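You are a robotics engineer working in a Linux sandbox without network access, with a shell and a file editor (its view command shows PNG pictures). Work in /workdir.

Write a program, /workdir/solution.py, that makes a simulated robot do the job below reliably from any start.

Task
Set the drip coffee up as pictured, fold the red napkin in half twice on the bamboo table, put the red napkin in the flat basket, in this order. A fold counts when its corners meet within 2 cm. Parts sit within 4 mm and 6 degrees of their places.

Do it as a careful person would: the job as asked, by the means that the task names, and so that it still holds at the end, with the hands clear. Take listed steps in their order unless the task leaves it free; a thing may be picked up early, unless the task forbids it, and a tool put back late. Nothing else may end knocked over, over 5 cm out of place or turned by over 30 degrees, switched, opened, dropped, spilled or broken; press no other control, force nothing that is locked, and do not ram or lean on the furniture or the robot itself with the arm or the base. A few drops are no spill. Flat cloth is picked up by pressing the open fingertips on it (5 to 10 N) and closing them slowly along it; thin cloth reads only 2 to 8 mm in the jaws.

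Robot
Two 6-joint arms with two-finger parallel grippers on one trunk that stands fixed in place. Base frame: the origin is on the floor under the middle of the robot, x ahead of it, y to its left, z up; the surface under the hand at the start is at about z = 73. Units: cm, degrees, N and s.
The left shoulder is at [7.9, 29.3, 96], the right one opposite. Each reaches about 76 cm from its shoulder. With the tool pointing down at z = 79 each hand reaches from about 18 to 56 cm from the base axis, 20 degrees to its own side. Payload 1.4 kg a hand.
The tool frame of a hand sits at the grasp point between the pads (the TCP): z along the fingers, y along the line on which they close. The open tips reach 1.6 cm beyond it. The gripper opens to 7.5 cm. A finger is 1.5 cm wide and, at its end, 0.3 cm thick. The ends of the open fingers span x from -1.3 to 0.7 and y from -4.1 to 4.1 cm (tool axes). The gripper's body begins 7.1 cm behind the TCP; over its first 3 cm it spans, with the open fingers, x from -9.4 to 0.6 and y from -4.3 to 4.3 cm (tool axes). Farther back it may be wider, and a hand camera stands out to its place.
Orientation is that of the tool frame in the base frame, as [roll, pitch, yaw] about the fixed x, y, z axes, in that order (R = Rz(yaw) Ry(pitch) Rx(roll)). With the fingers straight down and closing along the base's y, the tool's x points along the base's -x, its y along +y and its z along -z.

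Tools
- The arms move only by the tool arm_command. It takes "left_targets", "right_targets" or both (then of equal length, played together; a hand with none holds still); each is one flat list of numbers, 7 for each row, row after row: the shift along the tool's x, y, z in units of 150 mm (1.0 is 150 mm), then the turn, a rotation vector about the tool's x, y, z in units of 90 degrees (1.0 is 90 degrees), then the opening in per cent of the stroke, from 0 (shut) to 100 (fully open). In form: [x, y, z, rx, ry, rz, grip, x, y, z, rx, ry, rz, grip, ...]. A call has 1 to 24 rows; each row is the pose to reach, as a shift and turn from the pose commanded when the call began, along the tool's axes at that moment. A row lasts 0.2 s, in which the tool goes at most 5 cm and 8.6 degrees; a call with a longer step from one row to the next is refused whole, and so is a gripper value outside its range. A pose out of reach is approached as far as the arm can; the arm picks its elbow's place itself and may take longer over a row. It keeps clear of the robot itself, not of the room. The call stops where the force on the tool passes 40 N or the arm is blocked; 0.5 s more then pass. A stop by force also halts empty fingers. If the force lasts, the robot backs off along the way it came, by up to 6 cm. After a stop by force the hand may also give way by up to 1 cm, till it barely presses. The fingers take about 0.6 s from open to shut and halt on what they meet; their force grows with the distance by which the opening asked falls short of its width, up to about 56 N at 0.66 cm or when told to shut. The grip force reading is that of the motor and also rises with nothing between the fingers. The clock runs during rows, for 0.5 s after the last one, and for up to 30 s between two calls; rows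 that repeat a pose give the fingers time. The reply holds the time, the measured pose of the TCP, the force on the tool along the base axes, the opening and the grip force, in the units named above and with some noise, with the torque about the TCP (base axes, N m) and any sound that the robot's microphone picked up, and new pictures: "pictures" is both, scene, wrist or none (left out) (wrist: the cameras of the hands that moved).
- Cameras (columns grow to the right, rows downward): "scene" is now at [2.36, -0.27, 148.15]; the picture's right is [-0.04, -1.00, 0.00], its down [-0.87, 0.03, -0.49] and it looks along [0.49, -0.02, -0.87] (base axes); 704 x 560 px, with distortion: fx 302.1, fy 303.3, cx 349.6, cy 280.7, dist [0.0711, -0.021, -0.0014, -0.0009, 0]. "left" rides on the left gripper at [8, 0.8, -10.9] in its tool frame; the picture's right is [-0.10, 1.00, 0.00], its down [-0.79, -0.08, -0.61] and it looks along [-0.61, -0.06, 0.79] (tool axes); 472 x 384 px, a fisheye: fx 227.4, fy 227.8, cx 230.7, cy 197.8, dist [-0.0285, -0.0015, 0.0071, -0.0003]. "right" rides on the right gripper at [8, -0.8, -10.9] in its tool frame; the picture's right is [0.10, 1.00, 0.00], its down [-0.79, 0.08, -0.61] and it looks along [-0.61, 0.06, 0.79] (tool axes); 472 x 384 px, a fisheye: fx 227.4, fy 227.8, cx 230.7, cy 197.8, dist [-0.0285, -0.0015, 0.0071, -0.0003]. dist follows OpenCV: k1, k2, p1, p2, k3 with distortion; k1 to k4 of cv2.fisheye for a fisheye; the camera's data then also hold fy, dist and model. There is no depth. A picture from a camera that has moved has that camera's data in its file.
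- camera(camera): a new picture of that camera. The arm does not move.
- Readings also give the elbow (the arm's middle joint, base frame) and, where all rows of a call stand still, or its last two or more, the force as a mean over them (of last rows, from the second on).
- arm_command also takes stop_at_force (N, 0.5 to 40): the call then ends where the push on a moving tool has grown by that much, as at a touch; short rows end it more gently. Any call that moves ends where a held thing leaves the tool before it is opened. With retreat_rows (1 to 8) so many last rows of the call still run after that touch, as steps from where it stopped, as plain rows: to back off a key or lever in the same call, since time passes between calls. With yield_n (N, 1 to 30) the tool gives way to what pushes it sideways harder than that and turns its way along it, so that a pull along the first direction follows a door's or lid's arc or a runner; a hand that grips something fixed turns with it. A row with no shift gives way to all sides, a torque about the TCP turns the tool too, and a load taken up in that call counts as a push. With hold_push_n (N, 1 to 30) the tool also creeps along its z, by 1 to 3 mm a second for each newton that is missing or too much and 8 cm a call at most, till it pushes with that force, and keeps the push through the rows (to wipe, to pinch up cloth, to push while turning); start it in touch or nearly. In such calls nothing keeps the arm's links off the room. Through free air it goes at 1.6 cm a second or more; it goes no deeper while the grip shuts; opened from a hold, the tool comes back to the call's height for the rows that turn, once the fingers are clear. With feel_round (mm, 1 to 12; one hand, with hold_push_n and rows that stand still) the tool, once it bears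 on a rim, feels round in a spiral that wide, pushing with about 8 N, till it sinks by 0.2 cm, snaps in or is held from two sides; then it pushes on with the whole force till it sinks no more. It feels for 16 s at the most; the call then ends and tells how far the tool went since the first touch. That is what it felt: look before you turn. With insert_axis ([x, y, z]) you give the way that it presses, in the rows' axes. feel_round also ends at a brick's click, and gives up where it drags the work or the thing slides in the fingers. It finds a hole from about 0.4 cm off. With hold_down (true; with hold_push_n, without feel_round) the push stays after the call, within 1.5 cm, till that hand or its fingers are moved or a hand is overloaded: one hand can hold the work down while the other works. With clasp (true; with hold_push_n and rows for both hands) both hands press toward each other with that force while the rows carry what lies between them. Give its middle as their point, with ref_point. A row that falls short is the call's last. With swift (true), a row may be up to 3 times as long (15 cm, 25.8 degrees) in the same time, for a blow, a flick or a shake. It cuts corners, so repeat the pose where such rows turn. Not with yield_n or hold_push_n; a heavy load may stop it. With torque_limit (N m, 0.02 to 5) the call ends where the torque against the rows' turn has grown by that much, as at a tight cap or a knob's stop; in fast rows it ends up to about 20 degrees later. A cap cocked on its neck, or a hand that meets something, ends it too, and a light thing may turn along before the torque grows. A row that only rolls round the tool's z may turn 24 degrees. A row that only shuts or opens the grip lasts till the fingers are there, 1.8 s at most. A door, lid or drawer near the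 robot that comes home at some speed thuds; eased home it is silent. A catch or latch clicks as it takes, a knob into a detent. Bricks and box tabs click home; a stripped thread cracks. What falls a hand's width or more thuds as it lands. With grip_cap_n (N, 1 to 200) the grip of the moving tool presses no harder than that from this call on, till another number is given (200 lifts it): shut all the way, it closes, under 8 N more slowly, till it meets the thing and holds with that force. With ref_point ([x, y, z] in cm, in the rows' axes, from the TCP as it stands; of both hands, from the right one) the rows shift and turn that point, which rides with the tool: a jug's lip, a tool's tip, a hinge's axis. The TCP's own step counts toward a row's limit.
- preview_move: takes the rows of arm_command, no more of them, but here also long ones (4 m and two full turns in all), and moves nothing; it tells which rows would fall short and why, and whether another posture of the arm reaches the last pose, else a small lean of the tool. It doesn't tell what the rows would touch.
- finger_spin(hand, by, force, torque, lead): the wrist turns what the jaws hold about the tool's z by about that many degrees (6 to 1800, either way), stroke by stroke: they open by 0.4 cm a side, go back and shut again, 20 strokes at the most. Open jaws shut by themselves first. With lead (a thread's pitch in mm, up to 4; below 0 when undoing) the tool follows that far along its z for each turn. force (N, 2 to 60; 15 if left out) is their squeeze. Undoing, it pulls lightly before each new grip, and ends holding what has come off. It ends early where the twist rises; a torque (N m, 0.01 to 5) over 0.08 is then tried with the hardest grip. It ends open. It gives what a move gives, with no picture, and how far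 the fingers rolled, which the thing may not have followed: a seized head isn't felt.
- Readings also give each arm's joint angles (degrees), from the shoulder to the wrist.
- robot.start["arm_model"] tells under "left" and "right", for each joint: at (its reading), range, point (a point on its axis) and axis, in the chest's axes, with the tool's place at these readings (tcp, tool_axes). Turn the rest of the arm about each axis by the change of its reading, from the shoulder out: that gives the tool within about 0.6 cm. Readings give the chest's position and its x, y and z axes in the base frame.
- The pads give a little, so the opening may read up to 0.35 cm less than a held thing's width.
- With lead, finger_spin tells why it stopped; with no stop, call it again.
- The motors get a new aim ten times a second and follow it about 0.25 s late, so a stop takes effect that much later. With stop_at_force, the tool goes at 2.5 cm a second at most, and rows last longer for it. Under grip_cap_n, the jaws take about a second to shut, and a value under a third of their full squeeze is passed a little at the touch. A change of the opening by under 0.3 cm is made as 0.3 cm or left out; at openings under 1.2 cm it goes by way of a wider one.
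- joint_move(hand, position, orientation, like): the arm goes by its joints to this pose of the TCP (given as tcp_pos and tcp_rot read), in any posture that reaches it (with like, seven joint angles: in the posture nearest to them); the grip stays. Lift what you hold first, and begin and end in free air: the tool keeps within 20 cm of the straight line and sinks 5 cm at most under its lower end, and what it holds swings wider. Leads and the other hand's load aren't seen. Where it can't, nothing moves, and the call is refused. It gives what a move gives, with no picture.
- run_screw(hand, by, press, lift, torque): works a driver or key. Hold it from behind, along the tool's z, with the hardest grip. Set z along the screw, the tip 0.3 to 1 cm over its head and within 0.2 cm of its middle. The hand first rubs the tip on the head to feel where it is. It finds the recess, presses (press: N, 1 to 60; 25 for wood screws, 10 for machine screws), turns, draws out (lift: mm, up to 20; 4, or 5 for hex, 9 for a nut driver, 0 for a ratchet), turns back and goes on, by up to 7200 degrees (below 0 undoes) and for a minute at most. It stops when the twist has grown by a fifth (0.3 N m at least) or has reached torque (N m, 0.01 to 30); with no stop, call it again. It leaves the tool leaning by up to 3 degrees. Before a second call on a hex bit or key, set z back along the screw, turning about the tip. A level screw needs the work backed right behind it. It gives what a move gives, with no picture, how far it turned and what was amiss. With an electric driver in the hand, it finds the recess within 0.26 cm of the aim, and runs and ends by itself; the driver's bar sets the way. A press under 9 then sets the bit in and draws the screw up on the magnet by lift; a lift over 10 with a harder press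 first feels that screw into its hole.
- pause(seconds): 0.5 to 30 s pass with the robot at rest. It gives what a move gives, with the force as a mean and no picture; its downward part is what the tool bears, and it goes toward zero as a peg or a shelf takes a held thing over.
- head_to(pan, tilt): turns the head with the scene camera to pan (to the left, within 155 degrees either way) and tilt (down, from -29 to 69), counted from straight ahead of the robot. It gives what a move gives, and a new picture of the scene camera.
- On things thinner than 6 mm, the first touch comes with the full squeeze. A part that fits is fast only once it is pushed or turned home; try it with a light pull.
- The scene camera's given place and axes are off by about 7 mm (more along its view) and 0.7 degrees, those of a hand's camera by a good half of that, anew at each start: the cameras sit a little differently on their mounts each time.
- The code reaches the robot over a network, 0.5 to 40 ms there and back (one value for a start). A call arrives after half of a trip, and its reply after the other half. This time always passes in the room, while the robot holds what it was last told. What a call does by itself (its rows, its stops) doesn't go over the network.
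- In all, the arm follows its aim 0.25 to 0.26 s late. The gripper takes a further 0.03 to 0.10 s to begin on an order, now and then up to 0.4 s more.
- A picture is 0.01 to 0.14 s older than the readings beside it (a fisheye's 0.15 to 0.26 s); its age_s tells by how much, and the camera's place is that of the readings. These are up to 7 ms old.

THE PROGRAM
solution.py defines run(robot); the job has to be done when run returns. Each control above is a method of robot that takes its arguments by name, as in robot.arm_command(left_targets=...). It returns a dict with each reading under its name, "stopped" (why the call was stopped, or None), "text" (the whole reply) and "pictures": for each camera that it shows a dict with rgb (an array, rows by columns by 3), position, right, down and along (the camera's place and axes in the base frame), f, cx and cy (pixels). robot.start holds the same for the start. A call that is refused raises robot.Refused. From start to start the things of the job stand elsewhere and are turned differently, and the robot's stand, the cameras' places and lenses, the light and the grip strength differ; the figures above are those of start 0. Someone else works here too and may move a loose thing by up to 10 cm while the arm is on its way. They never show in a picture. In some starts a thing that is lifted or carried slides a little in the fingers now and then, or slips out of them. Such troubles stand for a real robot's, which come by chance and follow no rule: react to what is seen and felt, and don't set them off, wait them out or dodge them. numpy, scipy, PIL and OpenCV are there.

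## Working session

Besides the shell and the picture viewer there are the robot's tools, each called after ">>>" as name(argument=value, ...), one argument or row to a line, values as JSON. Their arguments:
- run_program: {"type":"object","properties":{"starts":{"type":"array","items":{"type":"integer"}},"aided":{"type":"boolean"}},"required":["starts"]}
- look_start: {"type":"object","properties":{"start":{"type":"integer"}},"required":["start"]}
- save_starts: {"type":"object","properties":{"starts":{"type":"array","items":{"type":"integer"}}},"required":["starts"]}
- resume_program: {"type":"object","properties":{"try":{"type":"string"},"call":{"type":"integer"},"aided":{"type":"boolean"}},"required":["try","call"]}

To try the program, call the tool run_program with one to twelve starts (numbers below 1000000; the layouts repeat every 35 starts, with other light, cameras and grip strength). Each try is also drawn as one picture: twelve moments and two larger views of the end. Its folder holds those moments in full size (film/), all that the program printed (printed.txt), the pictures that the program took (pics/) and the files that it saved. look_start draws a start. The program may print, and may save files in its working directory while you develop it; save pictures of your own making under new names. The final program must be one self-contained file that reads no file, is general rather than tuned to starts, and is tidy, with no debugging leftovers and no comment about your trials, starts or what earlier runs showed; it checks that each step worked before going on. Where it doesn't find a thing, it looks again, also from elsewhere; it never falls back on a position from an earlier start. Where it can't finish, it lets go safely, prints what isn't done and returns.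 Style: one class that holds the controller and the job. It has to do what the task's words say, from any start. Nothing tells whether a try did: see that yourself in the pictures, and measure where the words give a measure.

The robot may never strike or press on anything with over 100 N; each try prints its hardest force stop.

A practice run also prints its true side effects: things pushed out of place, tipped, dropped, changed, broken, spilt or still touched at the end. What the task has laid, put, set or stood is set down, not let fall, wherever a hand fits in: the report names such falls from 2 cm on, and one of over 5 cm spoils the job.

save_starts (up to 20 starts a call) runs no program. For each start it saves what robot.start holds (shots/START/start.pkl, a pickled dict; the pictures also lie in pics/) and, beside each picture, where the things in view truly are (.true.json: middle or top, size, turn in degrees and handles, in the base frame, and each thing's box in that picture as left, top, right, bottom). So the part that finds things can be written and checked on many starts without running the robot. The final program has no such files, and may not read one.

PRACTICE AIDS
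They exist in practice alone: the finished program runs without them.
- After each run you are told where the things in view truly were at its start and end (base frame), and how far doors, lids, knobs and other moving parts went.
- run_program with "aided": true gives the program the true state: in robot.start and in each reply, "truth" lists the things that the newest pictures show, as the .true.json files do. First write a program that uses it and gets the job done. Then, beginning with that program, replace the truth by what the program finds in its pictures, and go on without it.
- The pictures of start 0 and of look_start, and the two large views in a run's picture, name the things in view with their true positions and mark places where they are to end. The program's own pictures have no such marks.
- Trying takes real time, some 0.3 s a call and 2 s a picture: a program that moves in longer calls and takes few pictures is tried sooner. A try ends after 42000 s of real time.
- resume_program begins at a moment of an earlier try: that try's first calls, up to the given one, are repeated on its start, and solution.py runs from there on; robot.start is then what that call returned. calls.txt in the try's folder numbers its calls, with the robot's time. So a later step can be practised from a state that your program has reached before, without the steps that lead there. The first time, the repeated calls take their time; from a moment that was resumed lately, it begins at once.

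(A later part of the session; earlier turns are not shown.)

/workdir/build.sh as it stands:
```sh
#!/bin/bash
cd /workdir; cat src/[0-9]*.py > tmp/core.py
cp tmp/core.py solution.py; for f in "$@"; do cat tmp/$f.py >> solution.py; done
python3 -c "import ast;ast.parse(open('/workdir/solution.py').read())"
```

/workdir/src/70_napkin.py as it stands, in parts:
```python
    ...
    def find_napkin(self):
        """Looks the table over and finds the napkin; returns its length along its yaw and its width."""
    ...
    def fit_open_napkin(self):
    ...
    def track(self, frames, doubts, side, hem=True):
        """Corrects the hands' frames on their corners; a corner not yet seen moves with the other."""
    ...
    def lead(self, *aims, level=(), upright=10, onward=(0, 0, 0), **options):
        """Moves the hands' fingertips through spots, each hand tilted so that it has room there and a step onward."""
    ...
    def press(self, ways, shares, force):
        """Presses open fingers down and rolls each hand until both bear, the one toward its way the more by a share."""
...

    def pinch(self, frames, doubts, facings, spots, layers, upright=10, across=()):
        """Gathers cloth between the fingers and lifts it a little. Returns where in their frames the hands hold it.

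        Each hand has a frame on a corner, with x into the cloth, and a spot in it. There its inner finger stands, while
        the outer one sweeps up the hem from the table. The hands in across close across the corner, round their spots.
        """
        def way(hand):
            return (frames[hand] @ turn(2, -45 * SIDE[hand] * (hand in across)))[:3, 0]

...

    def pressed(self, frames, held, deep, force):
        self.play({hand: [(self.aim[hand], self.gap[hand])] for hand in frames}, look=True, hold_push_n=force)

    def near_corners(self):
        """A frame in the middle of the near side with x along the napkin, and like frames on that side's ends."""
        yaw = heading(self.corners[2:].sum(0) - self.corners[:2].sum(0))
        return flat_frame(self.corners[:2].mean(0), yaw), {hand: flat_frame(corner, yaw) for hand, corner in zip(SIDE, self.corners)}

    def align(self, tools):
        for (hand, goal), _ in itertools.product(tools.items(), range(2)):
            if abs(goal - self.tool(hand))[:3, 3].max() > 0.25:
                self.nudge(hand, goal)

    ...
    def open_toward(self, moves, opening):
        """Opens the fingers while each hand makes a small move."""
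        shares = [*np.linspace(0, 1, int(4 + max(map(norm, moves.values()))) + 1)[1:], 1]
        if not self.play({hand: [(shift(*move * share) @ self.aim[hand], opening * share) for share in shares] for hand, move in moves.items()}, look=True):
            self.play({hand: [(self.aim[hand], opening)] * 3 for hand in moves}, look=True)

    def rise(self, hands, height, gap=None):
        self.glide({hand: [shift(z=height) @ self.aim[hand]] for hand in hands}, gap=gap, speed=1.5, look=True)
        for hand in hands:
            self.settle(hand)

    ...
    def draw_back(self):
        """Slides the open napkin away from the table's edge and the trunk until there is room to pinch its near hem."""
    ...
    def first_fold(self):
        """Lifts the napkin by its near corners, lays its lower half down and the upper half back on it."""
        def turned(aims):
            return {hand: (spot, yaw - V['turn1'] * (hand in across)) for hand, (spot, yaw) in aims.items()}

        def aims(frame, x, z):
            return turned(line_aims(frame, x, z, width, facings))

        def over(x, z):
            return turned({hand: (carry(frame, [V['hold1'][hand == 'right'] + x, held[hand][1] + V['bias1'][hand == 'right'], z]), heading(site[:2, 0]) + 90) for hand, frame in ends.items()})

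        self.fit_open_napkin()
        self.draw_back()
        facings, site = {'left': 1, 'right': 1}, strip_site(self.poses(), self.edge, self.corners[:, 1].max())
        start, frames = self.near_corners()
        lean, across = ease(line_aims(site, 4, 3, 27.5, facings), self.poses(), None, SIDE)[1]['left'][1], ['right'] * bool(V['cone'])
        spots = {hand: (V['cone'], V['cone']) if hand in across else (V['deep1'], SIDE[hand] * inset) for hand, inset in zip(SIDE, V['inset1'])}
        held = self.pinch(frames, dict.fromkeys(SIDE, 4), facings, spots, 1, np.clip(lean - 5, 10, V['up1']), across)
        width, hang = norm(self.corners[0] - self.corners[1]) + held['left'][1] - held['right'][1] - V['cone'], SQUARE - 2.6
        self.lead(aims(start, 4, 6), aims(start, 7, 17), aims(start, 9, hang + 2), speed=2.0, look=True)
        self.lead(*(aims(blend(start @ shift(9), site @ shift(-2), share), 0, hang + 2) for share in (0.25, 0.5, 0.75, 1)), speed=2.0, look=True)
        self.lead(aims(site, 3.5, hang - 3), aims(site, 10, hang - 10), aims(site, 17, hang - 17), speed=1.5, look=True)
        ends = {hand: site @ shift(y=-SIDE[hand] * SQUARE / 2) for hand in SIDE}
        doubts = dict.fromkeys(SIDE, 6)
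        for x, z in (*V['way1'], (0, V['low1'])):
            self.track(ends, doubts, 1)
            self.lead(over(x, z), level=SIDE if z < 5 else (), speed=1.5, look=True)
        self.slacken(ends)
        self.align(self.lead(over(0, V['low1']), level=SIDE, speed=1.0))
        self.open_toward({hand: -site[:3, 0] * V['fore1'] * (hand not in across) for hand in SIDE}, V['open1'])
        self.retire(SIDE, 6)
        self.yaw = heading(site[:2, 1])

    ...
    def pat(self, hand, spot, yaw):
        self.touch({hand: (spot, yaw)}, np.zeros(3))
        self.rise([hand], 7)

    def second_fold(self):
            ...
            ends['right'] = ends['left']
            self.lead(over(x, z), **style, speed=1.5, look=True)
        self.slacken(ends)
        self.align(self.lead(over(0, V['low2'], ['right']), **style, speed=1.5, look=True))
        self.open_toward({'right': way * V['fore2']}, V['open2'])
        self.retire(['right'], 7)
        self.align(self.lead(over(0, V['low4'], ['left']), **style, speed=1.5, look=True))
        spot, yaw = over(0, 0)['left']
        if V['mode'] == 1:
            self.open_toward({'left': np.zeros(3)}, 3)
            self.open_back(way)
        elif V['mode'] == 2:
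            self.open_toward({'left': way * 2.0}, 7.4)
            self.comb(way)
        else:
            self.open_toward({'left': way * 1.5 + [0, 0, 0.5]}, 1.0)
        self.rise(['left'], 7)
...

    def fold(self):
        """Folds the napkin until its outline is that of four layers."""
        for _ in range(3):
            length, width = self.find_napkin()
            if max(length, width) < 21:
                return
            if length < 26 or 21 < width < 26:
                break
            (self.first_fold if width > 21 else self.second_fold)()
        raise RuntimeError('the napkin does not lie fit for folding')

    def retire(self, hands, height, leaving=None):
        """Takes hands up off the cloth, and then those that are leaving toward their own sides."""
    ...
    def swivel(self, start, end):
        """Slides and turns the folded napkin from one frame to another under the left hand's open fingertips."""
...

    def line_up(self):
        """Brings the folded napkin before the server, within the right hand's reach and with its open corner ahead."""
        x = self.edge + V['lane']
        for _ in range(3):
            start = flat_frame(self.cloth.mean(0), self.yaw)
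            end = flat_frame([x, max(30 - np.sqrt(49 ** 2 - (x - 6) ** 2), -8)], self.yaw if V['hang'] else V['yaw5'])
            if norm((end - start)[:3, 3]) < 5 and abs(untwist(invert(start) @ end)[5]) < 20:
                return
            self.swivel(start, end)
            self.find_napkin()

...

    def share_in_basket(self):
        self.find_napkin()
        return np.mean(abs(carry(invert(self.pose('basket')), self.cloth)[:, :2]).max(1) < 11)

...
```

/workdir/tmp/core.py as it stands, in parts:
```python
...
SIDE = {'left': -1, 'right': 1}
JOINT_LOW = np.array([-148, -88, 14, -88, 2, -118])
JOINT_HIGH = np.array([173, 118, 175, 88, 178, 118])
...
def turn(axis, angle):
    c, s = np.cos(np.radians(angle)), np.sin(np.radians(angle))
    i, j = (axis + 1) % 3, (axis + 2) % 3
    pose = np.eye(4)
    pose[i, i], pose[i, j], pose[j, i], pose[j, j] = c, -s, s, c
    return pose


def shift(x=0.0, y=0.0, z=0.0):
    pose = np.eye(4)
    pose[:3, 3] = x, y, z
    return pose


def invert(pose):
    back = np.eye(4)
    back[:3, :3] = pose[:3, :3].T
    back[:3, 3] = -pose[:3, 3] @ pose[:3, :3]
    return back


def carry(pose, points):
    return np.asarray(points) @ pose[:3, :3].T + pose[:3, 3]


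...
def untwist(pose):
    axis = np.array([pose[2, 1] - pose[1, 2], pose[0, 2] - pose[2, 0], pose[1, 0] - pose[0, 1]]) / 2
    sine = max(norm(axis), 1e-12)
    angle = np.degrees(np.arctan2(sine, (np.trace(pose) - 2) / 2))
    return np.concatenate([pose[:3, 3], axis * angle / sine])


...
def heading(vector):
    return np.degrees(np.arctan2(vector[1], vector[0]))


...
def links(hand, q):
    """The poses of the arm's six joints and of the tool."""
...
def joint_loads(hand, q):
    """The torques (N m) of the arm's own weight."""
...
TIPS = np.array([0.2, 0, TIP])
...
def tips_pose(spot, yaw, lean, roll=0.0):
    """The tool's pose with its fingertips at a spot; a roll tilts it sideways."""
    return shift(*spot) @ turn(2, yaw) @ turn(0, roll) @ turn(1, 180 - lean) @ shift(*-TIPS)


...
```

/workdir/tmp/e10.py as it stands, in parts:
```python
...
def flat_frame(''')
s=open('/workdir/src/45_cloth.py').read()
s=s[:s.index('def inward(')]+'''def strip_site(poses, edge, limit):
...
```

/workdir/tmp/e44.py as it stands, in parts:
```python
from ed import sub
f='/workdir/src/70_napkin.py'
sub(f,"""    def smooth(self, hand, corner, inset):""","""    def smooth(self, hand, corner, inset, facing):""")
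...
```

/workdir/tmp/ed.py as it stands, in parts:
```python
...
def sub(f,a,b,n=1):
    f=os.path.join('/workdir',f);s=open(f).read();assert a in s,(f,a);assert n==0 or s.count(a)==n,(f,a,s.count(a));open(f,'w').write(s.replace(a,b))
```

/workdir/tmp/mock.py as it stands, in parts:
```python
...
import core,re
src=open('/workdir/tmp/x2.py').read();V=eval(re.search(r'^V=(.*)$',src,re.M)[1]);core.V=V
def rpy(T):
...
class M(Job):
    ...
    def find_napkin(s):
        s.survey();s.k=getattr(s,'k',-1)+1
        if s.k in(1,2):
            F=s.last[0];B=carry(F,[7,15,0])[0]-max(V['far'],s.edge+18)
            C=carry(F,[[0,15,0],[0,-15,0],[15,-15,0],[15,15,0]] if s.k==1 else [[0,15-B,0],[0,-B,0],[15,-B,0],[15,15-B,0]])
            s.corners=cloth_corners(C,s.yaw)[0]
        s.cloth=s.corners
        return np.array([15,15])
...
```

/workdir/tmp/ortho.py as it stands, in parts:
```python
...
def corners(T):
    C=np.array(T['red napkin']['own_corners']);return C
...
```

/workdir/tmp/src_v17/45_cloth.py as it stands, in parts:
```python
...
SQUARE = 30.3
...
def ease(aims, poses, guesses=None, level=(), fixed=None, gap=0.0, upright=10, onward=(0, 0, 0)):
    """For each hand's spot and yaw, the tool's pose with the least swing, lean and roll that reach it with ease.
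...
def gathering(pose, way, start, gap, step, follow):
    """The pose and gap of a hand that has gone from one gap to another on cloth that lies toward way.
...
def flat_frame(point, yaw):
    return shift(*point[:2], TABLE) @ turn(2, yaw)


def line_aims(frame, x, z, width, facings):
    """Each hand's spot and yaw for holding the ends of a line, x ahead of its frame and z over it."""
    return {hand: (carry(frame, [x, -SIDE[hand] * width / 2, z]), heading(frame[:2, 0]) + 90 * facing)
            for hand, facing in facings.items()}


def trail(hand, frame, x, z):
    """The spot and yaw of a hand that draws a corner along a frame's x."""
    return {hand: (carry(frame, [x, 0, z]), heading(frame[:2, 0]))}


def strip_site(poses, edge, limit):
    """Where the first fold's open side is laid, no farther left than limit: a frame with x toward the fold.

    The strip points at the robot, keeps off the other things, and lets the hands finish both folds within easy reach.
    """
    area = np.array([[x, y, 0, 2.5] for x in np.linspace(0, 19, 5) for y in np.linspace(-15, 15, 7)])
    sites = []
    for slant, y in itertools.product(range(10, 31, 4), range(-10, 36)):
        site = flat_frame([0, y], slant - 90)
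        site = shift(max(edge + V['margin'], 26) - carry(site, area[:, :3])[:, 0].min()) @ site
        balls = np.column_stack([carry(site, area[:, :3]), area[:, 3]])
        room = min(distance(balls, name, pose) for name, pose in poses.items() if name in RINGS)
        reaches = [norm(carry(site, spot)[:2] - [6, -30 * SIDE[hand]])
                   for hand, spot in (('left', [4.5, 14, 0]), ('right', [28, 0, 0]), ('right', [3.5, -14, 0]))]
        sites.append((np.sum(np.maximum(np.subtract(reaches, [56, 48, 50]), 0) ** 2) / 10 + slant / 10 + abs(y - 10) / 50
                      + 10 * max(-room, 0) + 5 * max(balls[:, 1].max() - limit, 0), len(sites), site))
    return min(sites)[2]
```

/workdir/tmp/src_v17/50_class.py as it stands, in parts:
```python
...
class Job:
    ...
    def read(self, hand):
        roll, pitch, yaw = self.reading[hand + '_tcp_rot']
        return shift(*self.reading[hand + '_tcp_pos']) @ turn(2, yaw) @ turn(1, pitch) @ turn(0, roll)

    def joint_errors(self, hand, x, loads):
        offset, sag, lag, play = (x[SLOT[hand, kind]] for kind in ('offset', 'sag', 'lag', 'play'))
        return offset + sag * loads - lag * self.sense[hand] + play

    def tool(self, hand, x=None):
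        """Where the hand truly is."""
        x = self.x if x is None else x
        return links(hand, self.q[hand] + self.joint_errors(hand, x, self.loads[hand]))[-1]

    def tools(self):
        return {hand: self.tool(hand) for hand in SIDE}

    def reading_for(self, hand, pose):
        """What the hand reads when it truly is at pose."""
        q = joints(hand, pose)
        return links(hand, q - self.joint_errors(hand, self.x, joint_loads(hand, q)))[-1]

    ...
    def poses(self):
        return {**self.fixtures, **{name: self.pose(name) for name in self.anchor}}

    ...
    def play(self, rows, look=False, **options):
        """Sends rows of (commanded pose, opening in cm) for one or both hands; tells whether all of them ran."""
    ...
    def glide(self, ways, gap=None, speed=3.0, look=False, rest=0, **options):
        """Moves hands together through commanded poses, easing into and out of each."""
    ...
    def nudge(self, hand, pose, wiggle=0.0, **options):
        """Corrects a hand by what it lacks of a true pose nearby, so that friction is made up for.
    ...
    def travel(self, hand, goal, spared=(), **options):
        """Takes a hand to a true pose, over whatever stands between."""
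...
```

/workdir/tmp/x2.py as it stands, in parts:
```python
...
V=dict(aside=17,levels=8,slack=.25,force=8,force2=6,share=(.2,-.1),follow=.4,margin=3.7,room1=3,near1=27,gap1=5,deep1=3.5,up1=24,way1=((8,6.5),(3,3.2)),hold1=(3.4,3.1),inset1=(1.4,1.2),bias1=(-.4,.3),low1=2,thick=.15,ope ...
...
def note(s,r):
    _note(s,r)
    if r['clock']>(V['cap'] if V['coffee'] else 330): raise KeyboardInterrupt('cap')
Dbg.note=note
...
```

```bash
cd /workdir/tmp; python3 lay.py; cat seq.py; cat f15.py; sed -n 1,200p ../src/35_search.py
```

```text
0 edge 24 nap 46,20 y2 srv 55,-6 y-92 bsk 44,-31 y-91 part ymax 3
1 edge 28 nap 52,12 y5 srv 62,-20 y-80 bsk 48,-43 y-91 part ymax -7
2 edge 28 nap 46,22 y-4 srv 61,-5 y-93 bsk 45,-33 y-99 part ymax 2
3 edge 28 nap 50,18 y1 srv 62,-14 y-80 bsk 54,-38 y-92 part ymax -3
4 edge 28 nap 51,22 y-3 srv 67,-5 y-83 bsk 46,-33 y-85 part ymax 2
5 edge 34 nap 58,13 y-3 srv 70,-15 y-79 bsk 54,-43 y-90 part ymax -9
6 edge 24 nap 45,8 y-0 srv 56,-23 y-94 bsk 43,-47 y-85 part ymax -13
7 edge 18 nap 37,7 y-4 srv 52,-24 y-72 bsk 36,-48 y-91 part ymax -12
8 edge 18 nap 42,16 y3 srv 51,-16 y-81 bsk 38,-38 y-93 part ymax -4
9 edge 34 nap 53,7 y-6 srv 64,-24 y-90 bsk 54,-48 y-94 part ymax -13
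10 edge 28 nap 48,23 y-2 srv 66,-6 y-104 bsk 46,-33 y-92 part ymax 2
11 edge 24 nap 42,23 y-3 srv 56,-7 y-81 bsk 42,-33 y-88 part ymax 2
12 edge 28 nap 48,12 y-2 srv 61,-18 y-85 bsk 46,-42 y-90 part ymax -10
13 edge 28 nap 50,26 y-2 srv 58,-5 y-87 bsk 50,-29 y-90 part ymax 7
14 edge 28 nap 51,18 y-3 srv 60,-14 y-90 bsk 51,-38 y-93 part ymax -4
15 edge 28 nap 48,21 y-0 srv 60,-4 y-93 bsk 55,-33 y-88 part ymax 2
16 edge 34 nap 55,8 y-5 srv 66,-25 y-95 bsk 54,-48 y-83 part ymax -13
17 edge 34 nap 55,11 y-2 srv 66,-22 y-89 bsk 51,-43 y-86 part ymax -10
18 edge 34 nap 58,22 y2 srv 67,-10 y-75 bsk 52,-33 y-88 part ymax 1
19 edge 24 nap 46,17 y4 srv 62,-14 y-91 bsk 41,-37 y-90 part ymax -2
20 edge 24 nap 42,21 y-7 srv 54,-9 y-90 bsk 38,-33 y-91 part ymax 0
21 edge 28 nap 47,12 y1 srv 60,-15 y-89 bsk 48,-42 y-85 part ymax -9
22 edge 0 nap 58,22 y-7 srv 65,-8 y-95 bsk 54,-33 y-92 part ymax -0
23 edge 28 nap 48,7 y0 srv 64,-24 y3 bsk 51,-47 y-87 part ymax -14
24 edge 34 nap 56,11 y-9 srv 67,-19 y-71 bsk 58,-43 y-87 part ymax -7
25 edge 34 nap 57,18 y-2 srv 65,-11 y-93 bsk 52,-38 y-83 part ymax -4
26 edge 24 nap 41,12 y-2 srv 55,-18 y-89 bsk 44,-43 y-88 part ymax -8
27 edge 34 nap 55,11 y-2 srv 66,-21 y91 bsk 55,-42 y-88 part ymax -7
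28 edge 28 nap 53,28 y-2 srv 62,-2 y81 bsk 60,-28 y-82 part ymax 7
29 edge 18 nap 37,13 y-0 srv 50,-18 y-91 bsk 39,-43 y-89 part ymax -7
30 edge 34 nap 55,17 y-2 srv 66,-15 y-85 bsk 53,-37 y-92 part ymax -1
31 edge 34 nap 56,12 y-7 srv 68,-16 y-89 bsk 52,-42 y-92 part ymax -9
32 edge 28 nap 47,18 y0 srv 63,-13 y-94 bsk 46,-37 y-90 part ymax -2
33 edge 24 nap 48,12 y-3 srv 61,-22 y-89 bsk 41,-43 y-85 part ymax -9
34 edge 28 nap 50,16 y-2 srv 60,-13 y-90 bsk 46,-38 y-94 part ymax -4
# seq.py RUN [tags]: napkin offsets (relative to corner 3, packet frame) at the end of each phase
from rp import *
def phases(L):
    S=[];last=''
    for e in L:
        t=e['state']['truth'].get('red napkin');w=e['where']
        if not t or t['lies_open']>.9: continue
        if 'survey' in w: tag={'first_fold':'F1','second_fold':'F2','square_up':'SQ','swivel':'SW','draw_into_basket':'END'}.get(last)
        else:
            last=next((n for n in('first_fold','second_fold','square_up','swivel','draw_into_basket') if n in w),last);tag=None
            if last=='second_fold': tag='opn'+e['cam'][0] if w.endswith('open_toward') else 'pre' if w.endswith('smooth>touch') else 'pin'+e['cam'][0] if w.endswith('pinch>rise') else None
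            elif last=='square_up': tag='sqp' if w.endswith('pinch>rise') else 'sqo' if w.endswith('square_up>rise') or w.endswith('open_toward') else None
            elif last=='draw_into_basket': tag='cap' if w.endswith('pinch>rise') else 'cal' if w.endswith('basket>lead') else None
        if not tag: continue
        if S and S[-1][0]==tag: S.pop()
        S.append((tag,e))
    return S
def offsets(e):
    t=e['state']['truth']['red napkin'];C=np.array(t['own_corners']);one=norm(C[0]-C[1])>20
    a=heading(C[3]-C[2]) if one else heading(C.mean(0)-t['centre'])-45;R=turn(2,a)[:3,:3]
    return one,a,(C-C[3])@R,t
if __name__=='__main__':
  for d in sorted(glob.glob('/workdir/runs/'+sys.argv[1]+'*')):
    L=load(d.split('/')[-1]);o=open(d+'/out.txt').read();k=d.split('start')[-1];print(k,o.split('\n')[0][:70],[l[3:50] for l in o.split('\n') if l[:2]=='>>'][:8])
    for tag,e in phases(L):
        if len(sys.argv)>2 and tag not in sys.argv[2:]: continue
        one,a,C,t=offsets(e);f=lambda v:'%4.1f,%4.1f,%4.1f'%tuple(v)
        if one: print('   %-4s#%d a%3.0f 0-3 %s | 1-2 %s'%(tag,e['i'],a,f(C[0]),f(C[1]-C[2])))
        else: print('   %-4s#%d a%3.0f c0 %s | c1 %s | c2 %s MAX %.1f xy %.1f'%(tag,e['i'],a,f(C[0]),f(C[1]),f(C[2]),norm(C[:,None]-C,axis=2).max(),norm(C[:,None,:2]-C[:,:2],axis=2).max()))
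# f15.py RUN tags starts...: one row per start, one column per phase
from seq import *
import subprocess
tags=sys.argv[2].split(',');ims=[]
for k in sys.argv[3:]:
    L=load(sys.argv[1]+'_start'+k);S=dict(phases(L))
    for tag in tags:
        tag,_,o=tag.partition('@')
        if tag not in S: ims.append(np.zeros((216,240,3),'u1'));continue
        e=L[S[tag]['i']+int(o or 0)];p=pic(e);im=p['rgb'][...,::-1]
        if e['cam']=='scene':
            u=project(p,carry(invert(camera_pose(p)),e['state']['truth']['red napkin']['centre'])).astype(int);im=cv2.resize(im[max(u[1]-54,0):u[1]+54,max(u[0]-60,0):u[0]+60],(240,216),interpolation=cv2.INTER_CUBIC)
        else: im=cv2.resize(im[60:258,125:345][::-1,::-1],(240,216),interpolation=cv2.INTER_CUBIC)
        cv2.putText(im,'%s %s:%d'%(k,tag,e['i']),(3,14),0,.5,(0,0,0),2);ims.append(im)
cv2.imwrite('/workdir/tmp/a.png',mont(ims,len(tags)*(2 if len(tags)<5 else 1)))


def table_tint(picture):
    planes = picture['planes'][picture['clear'] > 0]
    wood = planes[(planes[:, 0] > 0.8) & (planes[:, 1] < -0.15) & (planes[:, 1] > -0.5)]
    return np.median(wood, axis=0) * [0, 1, 1] if len(wood) > 500 else np.array([0, -0.33, 0.12])


def likeness(picture, pose, name, offsets):
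    """How well a thing's colours match, from 0 to 1, for each of many offsets in the camera's frame."""
    angles = np.arange(6) * np.pi / 3
    spots = np.array([[r * np.cos(a), r * np.sin(a), *rest] for r, *rest in COLOURS[name] for a in angles])
    seen = sample(picture['planes'], project(picture, carry(pose, spots[:, :3]) + offsets[:, None]))
    miss = (seen - picture['tint'] - spots[:, 3:]) / [0.17, 0.13 if name == 'tea' else 0.06, 0.04]
    return np.exp(-(miss ** 2).sum(-1) / 4).mean(1)


def search_table(picture, camera, name):
    """Likely poses of a thing that stands anywhere on the table, the best match first."""
    step = 0.4 if name in BODIES else 0.8
    yaws = {'server': range(0, 180, 9), 'basket': range(0, 90, 9)}.get(name, [0])
    tile = np.array(list(itertools.product(np.arange(-6, 6, step), np.arange(-6, 6, step), [0])))
    seen, finds = invert(camera), []
    for x, y in itertools.product(range(24, 80, 12), range(-60, 42, 12)):
        colour = likeness(picture, seen @ shift(x, y, TABLE), name, tile @ seen[:3, :3].T)
        grid, colour = tile[colour > 0.2], colour[colour > 0.2]
        for yaw in yaws if len(grid) else []:
            pose = shift(x, y, TABLE) @ turn(2, yaw)
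            edges = unhidden_edges(name, {name: pose}, camera[:3, 3])
            edges = edges if name in BODIES else edges[edges[:, 9] == STEP]
            score = colour * match(picture, seen @ pose, edges, grid @ seen[:3, :3].T, 3.5 * step)
            for _ in range(2):
                best = np.argmax(score)
                finds.append((score[best], shift(*grid[best]) @ pose))
                score[norm(grid - grid[best], axis=1) < 3] = -1
    poses = []
    for score, pose in sorted(finds, key=lambda find: -find[0])[:200]:
        if score > 0.05 and all(norm(pose[:3, 3] - other[:3, 3]) > 2.5 for other in poses):
            poses.append(pose)
    return poses[:4] + [pose @ turn(2, 180) for pose in poses[:4] if name == 'server']


def find_on_table(picture, camera, name):
    """The search's poses, fitted and scored, the best first."""
    def edges_at(pose):
        return unhidden_edges(name, {name: camera @ pose}, camera[:3, 3])

    finds, none = [], np.zeros((1, 3))
    for pose in search_table(picture, camera, name):
        pose = fit_edges(picture, invert(camera) @ pose, np.diag([0.4, 0.4, 0.05, 0.3, 0.3, 4]) ** 2, edges_at)[0]
        score = match(picture, pose, edges_at(pose), none) * likeness(picture, pose, name, none)
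        finds.append((score[0], camera @ pose))
    return sorted(finds, key=lambda find: -find[0])


# The spots of the table at which pictures are read for cloth and for the table's edge.
PITCH = 0.2
GRID = np.dstack(np.meshgrid(np.arange(12, 85, PITCH), np.arange(-68, 58, PITCH), TABLE + 0.2, indexing='ij'))


def from_above(picture, camera):
    """The picture's planes at the grid's spots, with colours beyond the table's, and where they can be seen."""
    pixels = project(picture, carry(invert(camera), GRID))
    return sample(picture['planes'], pixels) - picture['tint'], sample(picture['clear'], pixels) > 0.9


def cloth_spots(picture, camera):
    """The spots that the largest patch of red and white check covers."""
    planes, clear = from_above(picture, camera)
    light, blue, red = np.moveaxis(planes, 2, 0)
    pink = (blue + 0.7 * red > 0.135) & (light + 1.5 * red > 0.35) & clear
    check = cv2.blur((pink & (red > 0.08)).astype(np.float32), (11, 11)) > 0.2
    mask = pink & (cv2.dilate(check.astype(np.uint8), np.ones((13, 13), np.uint8)) > 0)
    count, labels = cv2.connectedComponents(mask.astype(np.uint8))
    return GRID[labels == 1 + np.argmax(np.bincount(labels[mask] - 1, minlength=1))] if count > 1 else GRID[:0, 0]


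def cloth_corners(spots, yaw):
    """The corners of a patch, counter-clockwise from the near left as seen along yaw, and its frame."""
    (x, y), _, angle = cv2.minAreaRect(spots[:, :2].astype(np.float32))
    frame = shift(x, y, TABLE) @ turn(2, yaw + (angle - yaw + 45) % 90 - 45)
    return spots[np.argmax(carry(invert(frame), spots)[:, :2] @ np.sign(CORNERS[:, :2]).T, axis=0)], frame


def table_edge(picture, camera, y):
    """How far ahead the table begins near y."""
    light = np.median(from_above(picture, camera)[0][:, abs(GRID[0, :, 1] - y) < 22, 0], axis=1)[:150]
    return GRID[3 + np.argmax((light[6:] - light[:-6]) * light[6:] ** 2), 0, 0]
```

```bash
cd /workdir; rm -rf tmp/src_v18; cp -r src tmp/src_v18; cat > tmp/e45.py <<'EOF'
import re
from ed import sub
F='/workdir/src/70_napkin.py'
s=open(F).read()
def cut(s,a,b,new=''):
    i=s.index(a);j=s.index(b,i) if b else len(s);return s[:i]+new+s[j:]
s=cut(s,"    def pinch(self","    def pressed(",'''    def pinch(self, frames, doubts, facings, spots, layers, upright=10):
        """Gathers cloth between the fingers and lifts it a little. Returns where in their frames the hands hold it.

        Each hand has a frame on a corner, with x into the cloth, and a spot in it. There its inner finger stands, while
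        the outer one sweeps up the hem from the table.
        """
        def aim(hand):
            return carry(frames[hand], [spots[hand][0] - wide / 2, spots[hand][1], 0]), heading(ways[hand]) + 90 * facings[hand]

        def over(hand, z):
            (spot, yaw), (swing, lean, _) = aim(hand), self.tilts[hand]
            back = z * np.tan(np.radians(lean)) + 0.012 * lean
            return tips_pose(spot + carry(turn(2, yaw + swing), [-back, 0, z]), yaw + swing, lean, -(1 + 0.8 * layers) * facings[hand])

        def tilt(guesses):
            self.tilts.update(ease({hand: aim(hand) for hand in frames}, self.poses(), guesses, frames, self.tools(), wide, upright)[1])

        def closing(hand, start, share):
            pose, gap = gathering(self.aim[hand], ways[hand], start, start * share, V['thick'] * (layers - 1), V['follow'])
            drift = V['drift'] * (layers == 2) * (0.6 + 2.4 * np.tan(np.radians(self.tilts[hand][1]))) * (start - gap) / wide
            return shift(*carry(turn(2, aim(hand)[1]), [-drift, 0, 0])) @ pose, gap

        height, wide, ways = 0.5 * layers - 0.3, V['gap1'] + V['wide4'] * (layers == 4), {hand: frame[:3, 0] for hand, frame in frames.items()}
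        tilt(None)
        for hand in frames:
            self.travel(hand, over(hand, 9), gap=wide, look=True)
        for z in (height + 4, height + 1):
            self.track(frames, doubts, 1, layers < 4)
            tilt(self.tilts)
            self.glide({hand: [self.reading_for(hand, over(hand, z))] for hand in frames}, speed=2.0, look=True)
        self.anchor.pop('napkin', None)
        self.track(frames, doubts, 1, layers < 4)
        if max(doubts.values()) >= 6:
            raise RuntimeError("the napkin's corner is not where it was")
        for hand, _ in itertools.product(frames, range(2)):
            if norm((over(hand, height + 0.7) - self.tool(hand))[:2, 3]) > 0.2:
                self.nudge(hand, over(hand, height + 0.7))
        held = {hand: spots[hand] + (carry(self.tool(hand), TIPS) - carry(over(hand, height + 0.7), TIPS)) @ frame[:3, :2]
                for hand, frame in frames.items()}
        self.press(ways, dict.fromkeys(frames, V['share'][layers // 2]), V['force'])
        self.pressed(frames, held, spots, V['force'])
        for _ in range(4):
            starts = {hand: self.reading[hand + '_finger_gap'] for hand in frames}
            shares = [*np.linspace(1, 0, int(max(starts.values()) / 0.35) + 2)[1:], 0, 0]
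            if self.play({hand: [closing(hand, starts[hand], share) for share in shares] for hand in frames}, look=True, hold_push_n=V['force']):
                break
        self.rise(frames, 3, 0)
        if not all(map(self.holds_cloth, frames)):
            raise RuntimeError('the fingers did not catch the napkin')
        return held

''')
s=cut(s,"        def turned(aims):","        self.lead(aims(start, 4, 6)",'''        def aims(frame, x, z):
            return line_aims(frame, x, z, width, facings)

        def over(x, z):
            return {hand: (carry(frame, [V['hold1'][hand == 'right'] + x, held[hand][1] + V['bias1'][hand == 'right'], z]), heading(site[:2, 0]) + 90)
                    for hand, frame in ends.items()}

        self.fit_open_napkin()
        self.draw_back()
        facings, site = {'left': 1, 'right': 1}, strip_site(self.poses(), self.edge, self.corners[:, 1].max())
        start, frames = self.near_corners()
        lean = ease(line_aims(site, 4, 3, 27.5, facings), self.poses(), None, SIDE)[1]['left'][1]
        spots = {hand: (V['deep1'], SIDE[hand] * inset) for hand, inset in zip(SIDE, V['inset1'])}
        held = self.pinch(frames, dict.fromkeys(SIDE, 4), facings, spots, 1, np.clip(lean - 5, 10, V['up1']))
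        width, hang = norm(self.corners[0] - self.corners[1]) + held['left'][1] - held['right'][1], SQUARE - 2.6
''')
s=s.replace("{hand: -site[:3, 0] * V['fore1'] * (hand not in across) for hand in SIDE}","dict.fromkeys(SIDE, -site[:3, 0] * V['fore1'])")
s=cut(s,"        if V['mode'] == 1:","    def fold(self):",'''        self.open_toward({'left': way * V['fore4'] + [0, 0, V['rise4']]}, V['open4'])
        self.rise(['left'], 7)
        self.pat('left', spot + way * V['pat2'], yaw)
        self.retire(['left'], 3)

''')
s=cut(s,"    def line_up(self):","    def share_in_basket",'''    def lane(self):
        """How far ahead the folded napkin passes between the table's edge and the server."""
        nearest = carry(self.pose('server'), [[x, y, 0] for x in (-6.4, 6.4) for y in (-4.7, 4.7)])[:, 0].min() - 2
        return max(min(self.pose('basket')[0, 3], nearest - V['lane'], 45), self.edge + 10)

    def line_up(self):
        """Brings the folded napkin into its lane, within the right hand's reach and with its last fold ahead."""
        x = self.lane()
        for _ in range(3):
            start = flat_frame(self.cloth.mean(0), self.yaw)
            end = flat_frame([x, max(30 - np.sqrt(49 ** 2 - (x - 6) ** 2), -5)], V['yaw5'])
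            if norm((end - start)[:3, 3]) < 5 and abs(untwist(invert(start) @ end)[5]) < 25:
                return
            self.swivel(start, end)
            self.find_napkin()

    def draw_into_basket(self):
        """Draws the folded napkin by the middle of its last fold over the table and the basket's rim."""
        def trail(frame, x, z):
            return {'right': (carry(frame, [x, 0, z]), heading(frame[:2, 0]) + 90)}

        spine, ends = self.near_corners()
        spot = (V['deep3'], norm(self.corners[0] - self.corners[1]) / 2 + 0.5)
        self.pinch({'right': ends['right']}, {'right': 5}, {'right': -1}, {'right': spot}, 4)
        start, basket = flat_frame(carry(self.tool('right'), TIPS), heading(spine[:2, 0]) + 180), self.pose('basket')
        end = flat_frame(basket[:3, 3], (heading(basket[:2, 0]) + 45) % 90 - 135)
        gate = flat_frame([self.lane(), min(end[1, 3] + V['gate'], start[1, 3] - 3)], -90)
        across = carry(invert(end), gate[:3, 3])[1]
        rim = flat_frame(carry(end, [-10, 0.3 * across, 0]), heading(end[:2, 0]) - 1.5 * across)
        end = end @ shift(y=-0.1 * across)
        self.lead(trail(start, 2, V['high4']), trail(gate, 0, V['high4']), trail(rim, 0, V['high5']), speed=V['speed3'], look=True)
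        self.lead(trail(end, -2, V['high5']), trail(end, V['end3'] - 0.7, V['high5'] - 2.5), speed=V['speed3'], look=True)
        self.align(self.lead(trail(end, V['end3'], V['low3']), level=['right'], speed=1.0, look=True))
        self.open_toward({'right': end[:3, 0] * V['fore3']}, V['open3'])
        self.rise(['right'], 8)
        self.yaw = heading(end[:2, 0]) + 180

''')
open(F,'w').write(s)
G='/workdir/src/45_cloth.py'
s=open(G).read();s=cut(s,"def trail(hand","def strip_site");open(G,'w').write(s)
sub('/workdir/src/50_class.py',"""        return links(hand, q - self.joint_errors(hand, self.x, joint_loads(hand, q)))[-1]""","""        q -= self.joint_errors(hand, self.x, joint_loads(hand, q))
        return links(hand, np.clip(q, JOINT_LOW + 1, JOINT_HIGH - 1))[-1]""")
X='/workdir/tmp/x2.py'
s=open(X).read()
s=re.sub(r'^V=dict.*$',"V=dict(aside=17,levels=8,slack=.25,force=8,force2=6,share=(.2,.05,.1),follow=.4,margin=3.7,room1=3,near1=27,gap1=5,wide4=.3,deep1=3.5,up1=24,way1=((8,6.5),(3,3.2)),hold1=(3.4,2.7),inset1=(1.4,1.2),bias1=(-.4,.3),low1=2,thick=.15,open1=3,fore1=.9,drift=.7,wide2=13.5,up2=(6,13),up3=22,wait2=1.3,lean2=44,out2=0,deep2=3.5,inset2=(1.0,1.2),far=47,land=3.1,low4=1.1,fore4=1.2,rise4=.3,open4=3.5,pat2=1,low2=1.6,way2=((-7,6.5),(-3,2.6)),open2=3,fore2=1.5,behind=6.9,past=.5,gap4=1.3,lift4=.2,follow4=.55,inset4=1.6,lean4=4,deep3=3.5,fore3=1,low3=2,open3=3.5,lean5=3,gap5=7,stages=2,force5=6,speed5=1.3,lane=10.5,yaw5=95,gate=19,high4=3.5,high5=6,speed3=1.2,end3=4.3,coffee=0,cap=860,stow=1)",s,flags=re.M)
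s=s.replace("else 330)","else 430)")
open(X,'w').write(s)
EOF
cd tmp; python3 e45.py; cd ..; ./build.sh dbg vars x2; cd tmp; sed -i 's/if s.k in(1,2):/if s.k in(1,2) :/' mock.py; timeout 550 python3 mock.py 1 23 7 16 28 15 0 2>&1 | cut -c1-330
```

```text
1 t191 n91  | first llee 1.0 pinch>travel at [48. 15.] th10 | secon  | stow   p[[0,21,0],[-5,25,0]] [[-8,27,-0],[6,21,0]] t[[0,4,0]] p[[0,6,0]] p[[0,13,0]] [[0,34,0]] [[0,22,0]] t[[0,4,0]] sw[43. -2.] p[[-0,10,0]] [[-0,10,0]]
23 t191 n92  | first llee 1.0 pinch>travel at [48. 15.] th10 | secon  | stow   p[[-3,20,0],[0,27,0]] [[-8,27,-0],[6,21,0]] t[[0,4,0]] p[[0,6,0]] p[[0,13,0]] [[0,34,0]] [[0,22,0]] t[[0,4,0]] sw[45.  0.] p[[-0,10,0]] [[-0,10,0]]
7 t203 n96  | first  at [41. 10.] th10 | secon  | stow   t[[2,7,0],[-2,7,0]] p[[-0,11,0],[-0,11,0]] [[-18,17,0],[6,1,0]] t[[0,4,0]] p[[0,6,0]] p[[0,13,0]] [[-20,40,-5]] [[0,22,0]] t[[0,4,0]] sw[33. -5.] p[[-0,10,0]] [[-0,10,0]]
16 t191 n91  | first  at [53. 13.] th10 | secon  | stow rlee 0.9 draw_into_basket>rise  p[[0,21,0],[0,21,0]] [[-19,38,0],[8,32,0]] t[[0,4,0]] p[[0,6,0]] p[[0,13,0]] [[0,34,-2]] [[-0,22,0]] t[[0,4,0]] sw[45.  0.] p[[-0,10,0]] [[-2,19,0]]
28 t192 n91  | first  at [48. 27.] th10 | secon  | stow   p[[0,22,0],[0,22,0]] [[-9,30,0],[23,32,0]] t[[0,4,0]] p[[0,6,0]] p[[0,13,0]] [[-3,35,-7]] [[-0,22,0]] t[[0,4,0]] sw[44. -1.] p[[-0,10,0]] [[-1,20,0]]
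15 t190 n90  | first  at [48. 25.] th10 | secon  | stow   p[[0,21,0],[0,21,0]] [[-10,30,0],[20,28,0]] t[[0,4,0]] p[[0,6,0]] p[[0,13,0]] [[-0,34,-6]] [[0,22,0]] t[[0,4,0]] sw[43. -2.] p[[-0,10,0]] [[-0,10,0]]
0 t191 n89  | first rlee 1.7 open_toward>open_toward at [43. 24.] th10 | secon  | stow   p[[0,21,0],[0,21,0]] [[-8,27,0],[24,20,0]] t[[0,4,0]] p[[0,6,0]] p[[0,13,0]] [[-10,37,-3]] [[-0,22,0]] t[[0,4,0]] sw[37. -5.] p[[-0,10,0]] [[-0,10,0]]
```

```bash
cd /workdir; cat > tmp/vars.py <<'EOF'

A=dict(stow=0);B=dict(stow=0,inset2=(.8,1.2),share=(.2,-.1,.1))
VARS={961:A,954:B,952:A,966:B,946:A,957:B,950:A,951:B,962:A,947:B,969:A,968:B}
EOF
./build.sh dbg vars x2
```

```text
(no output)
```

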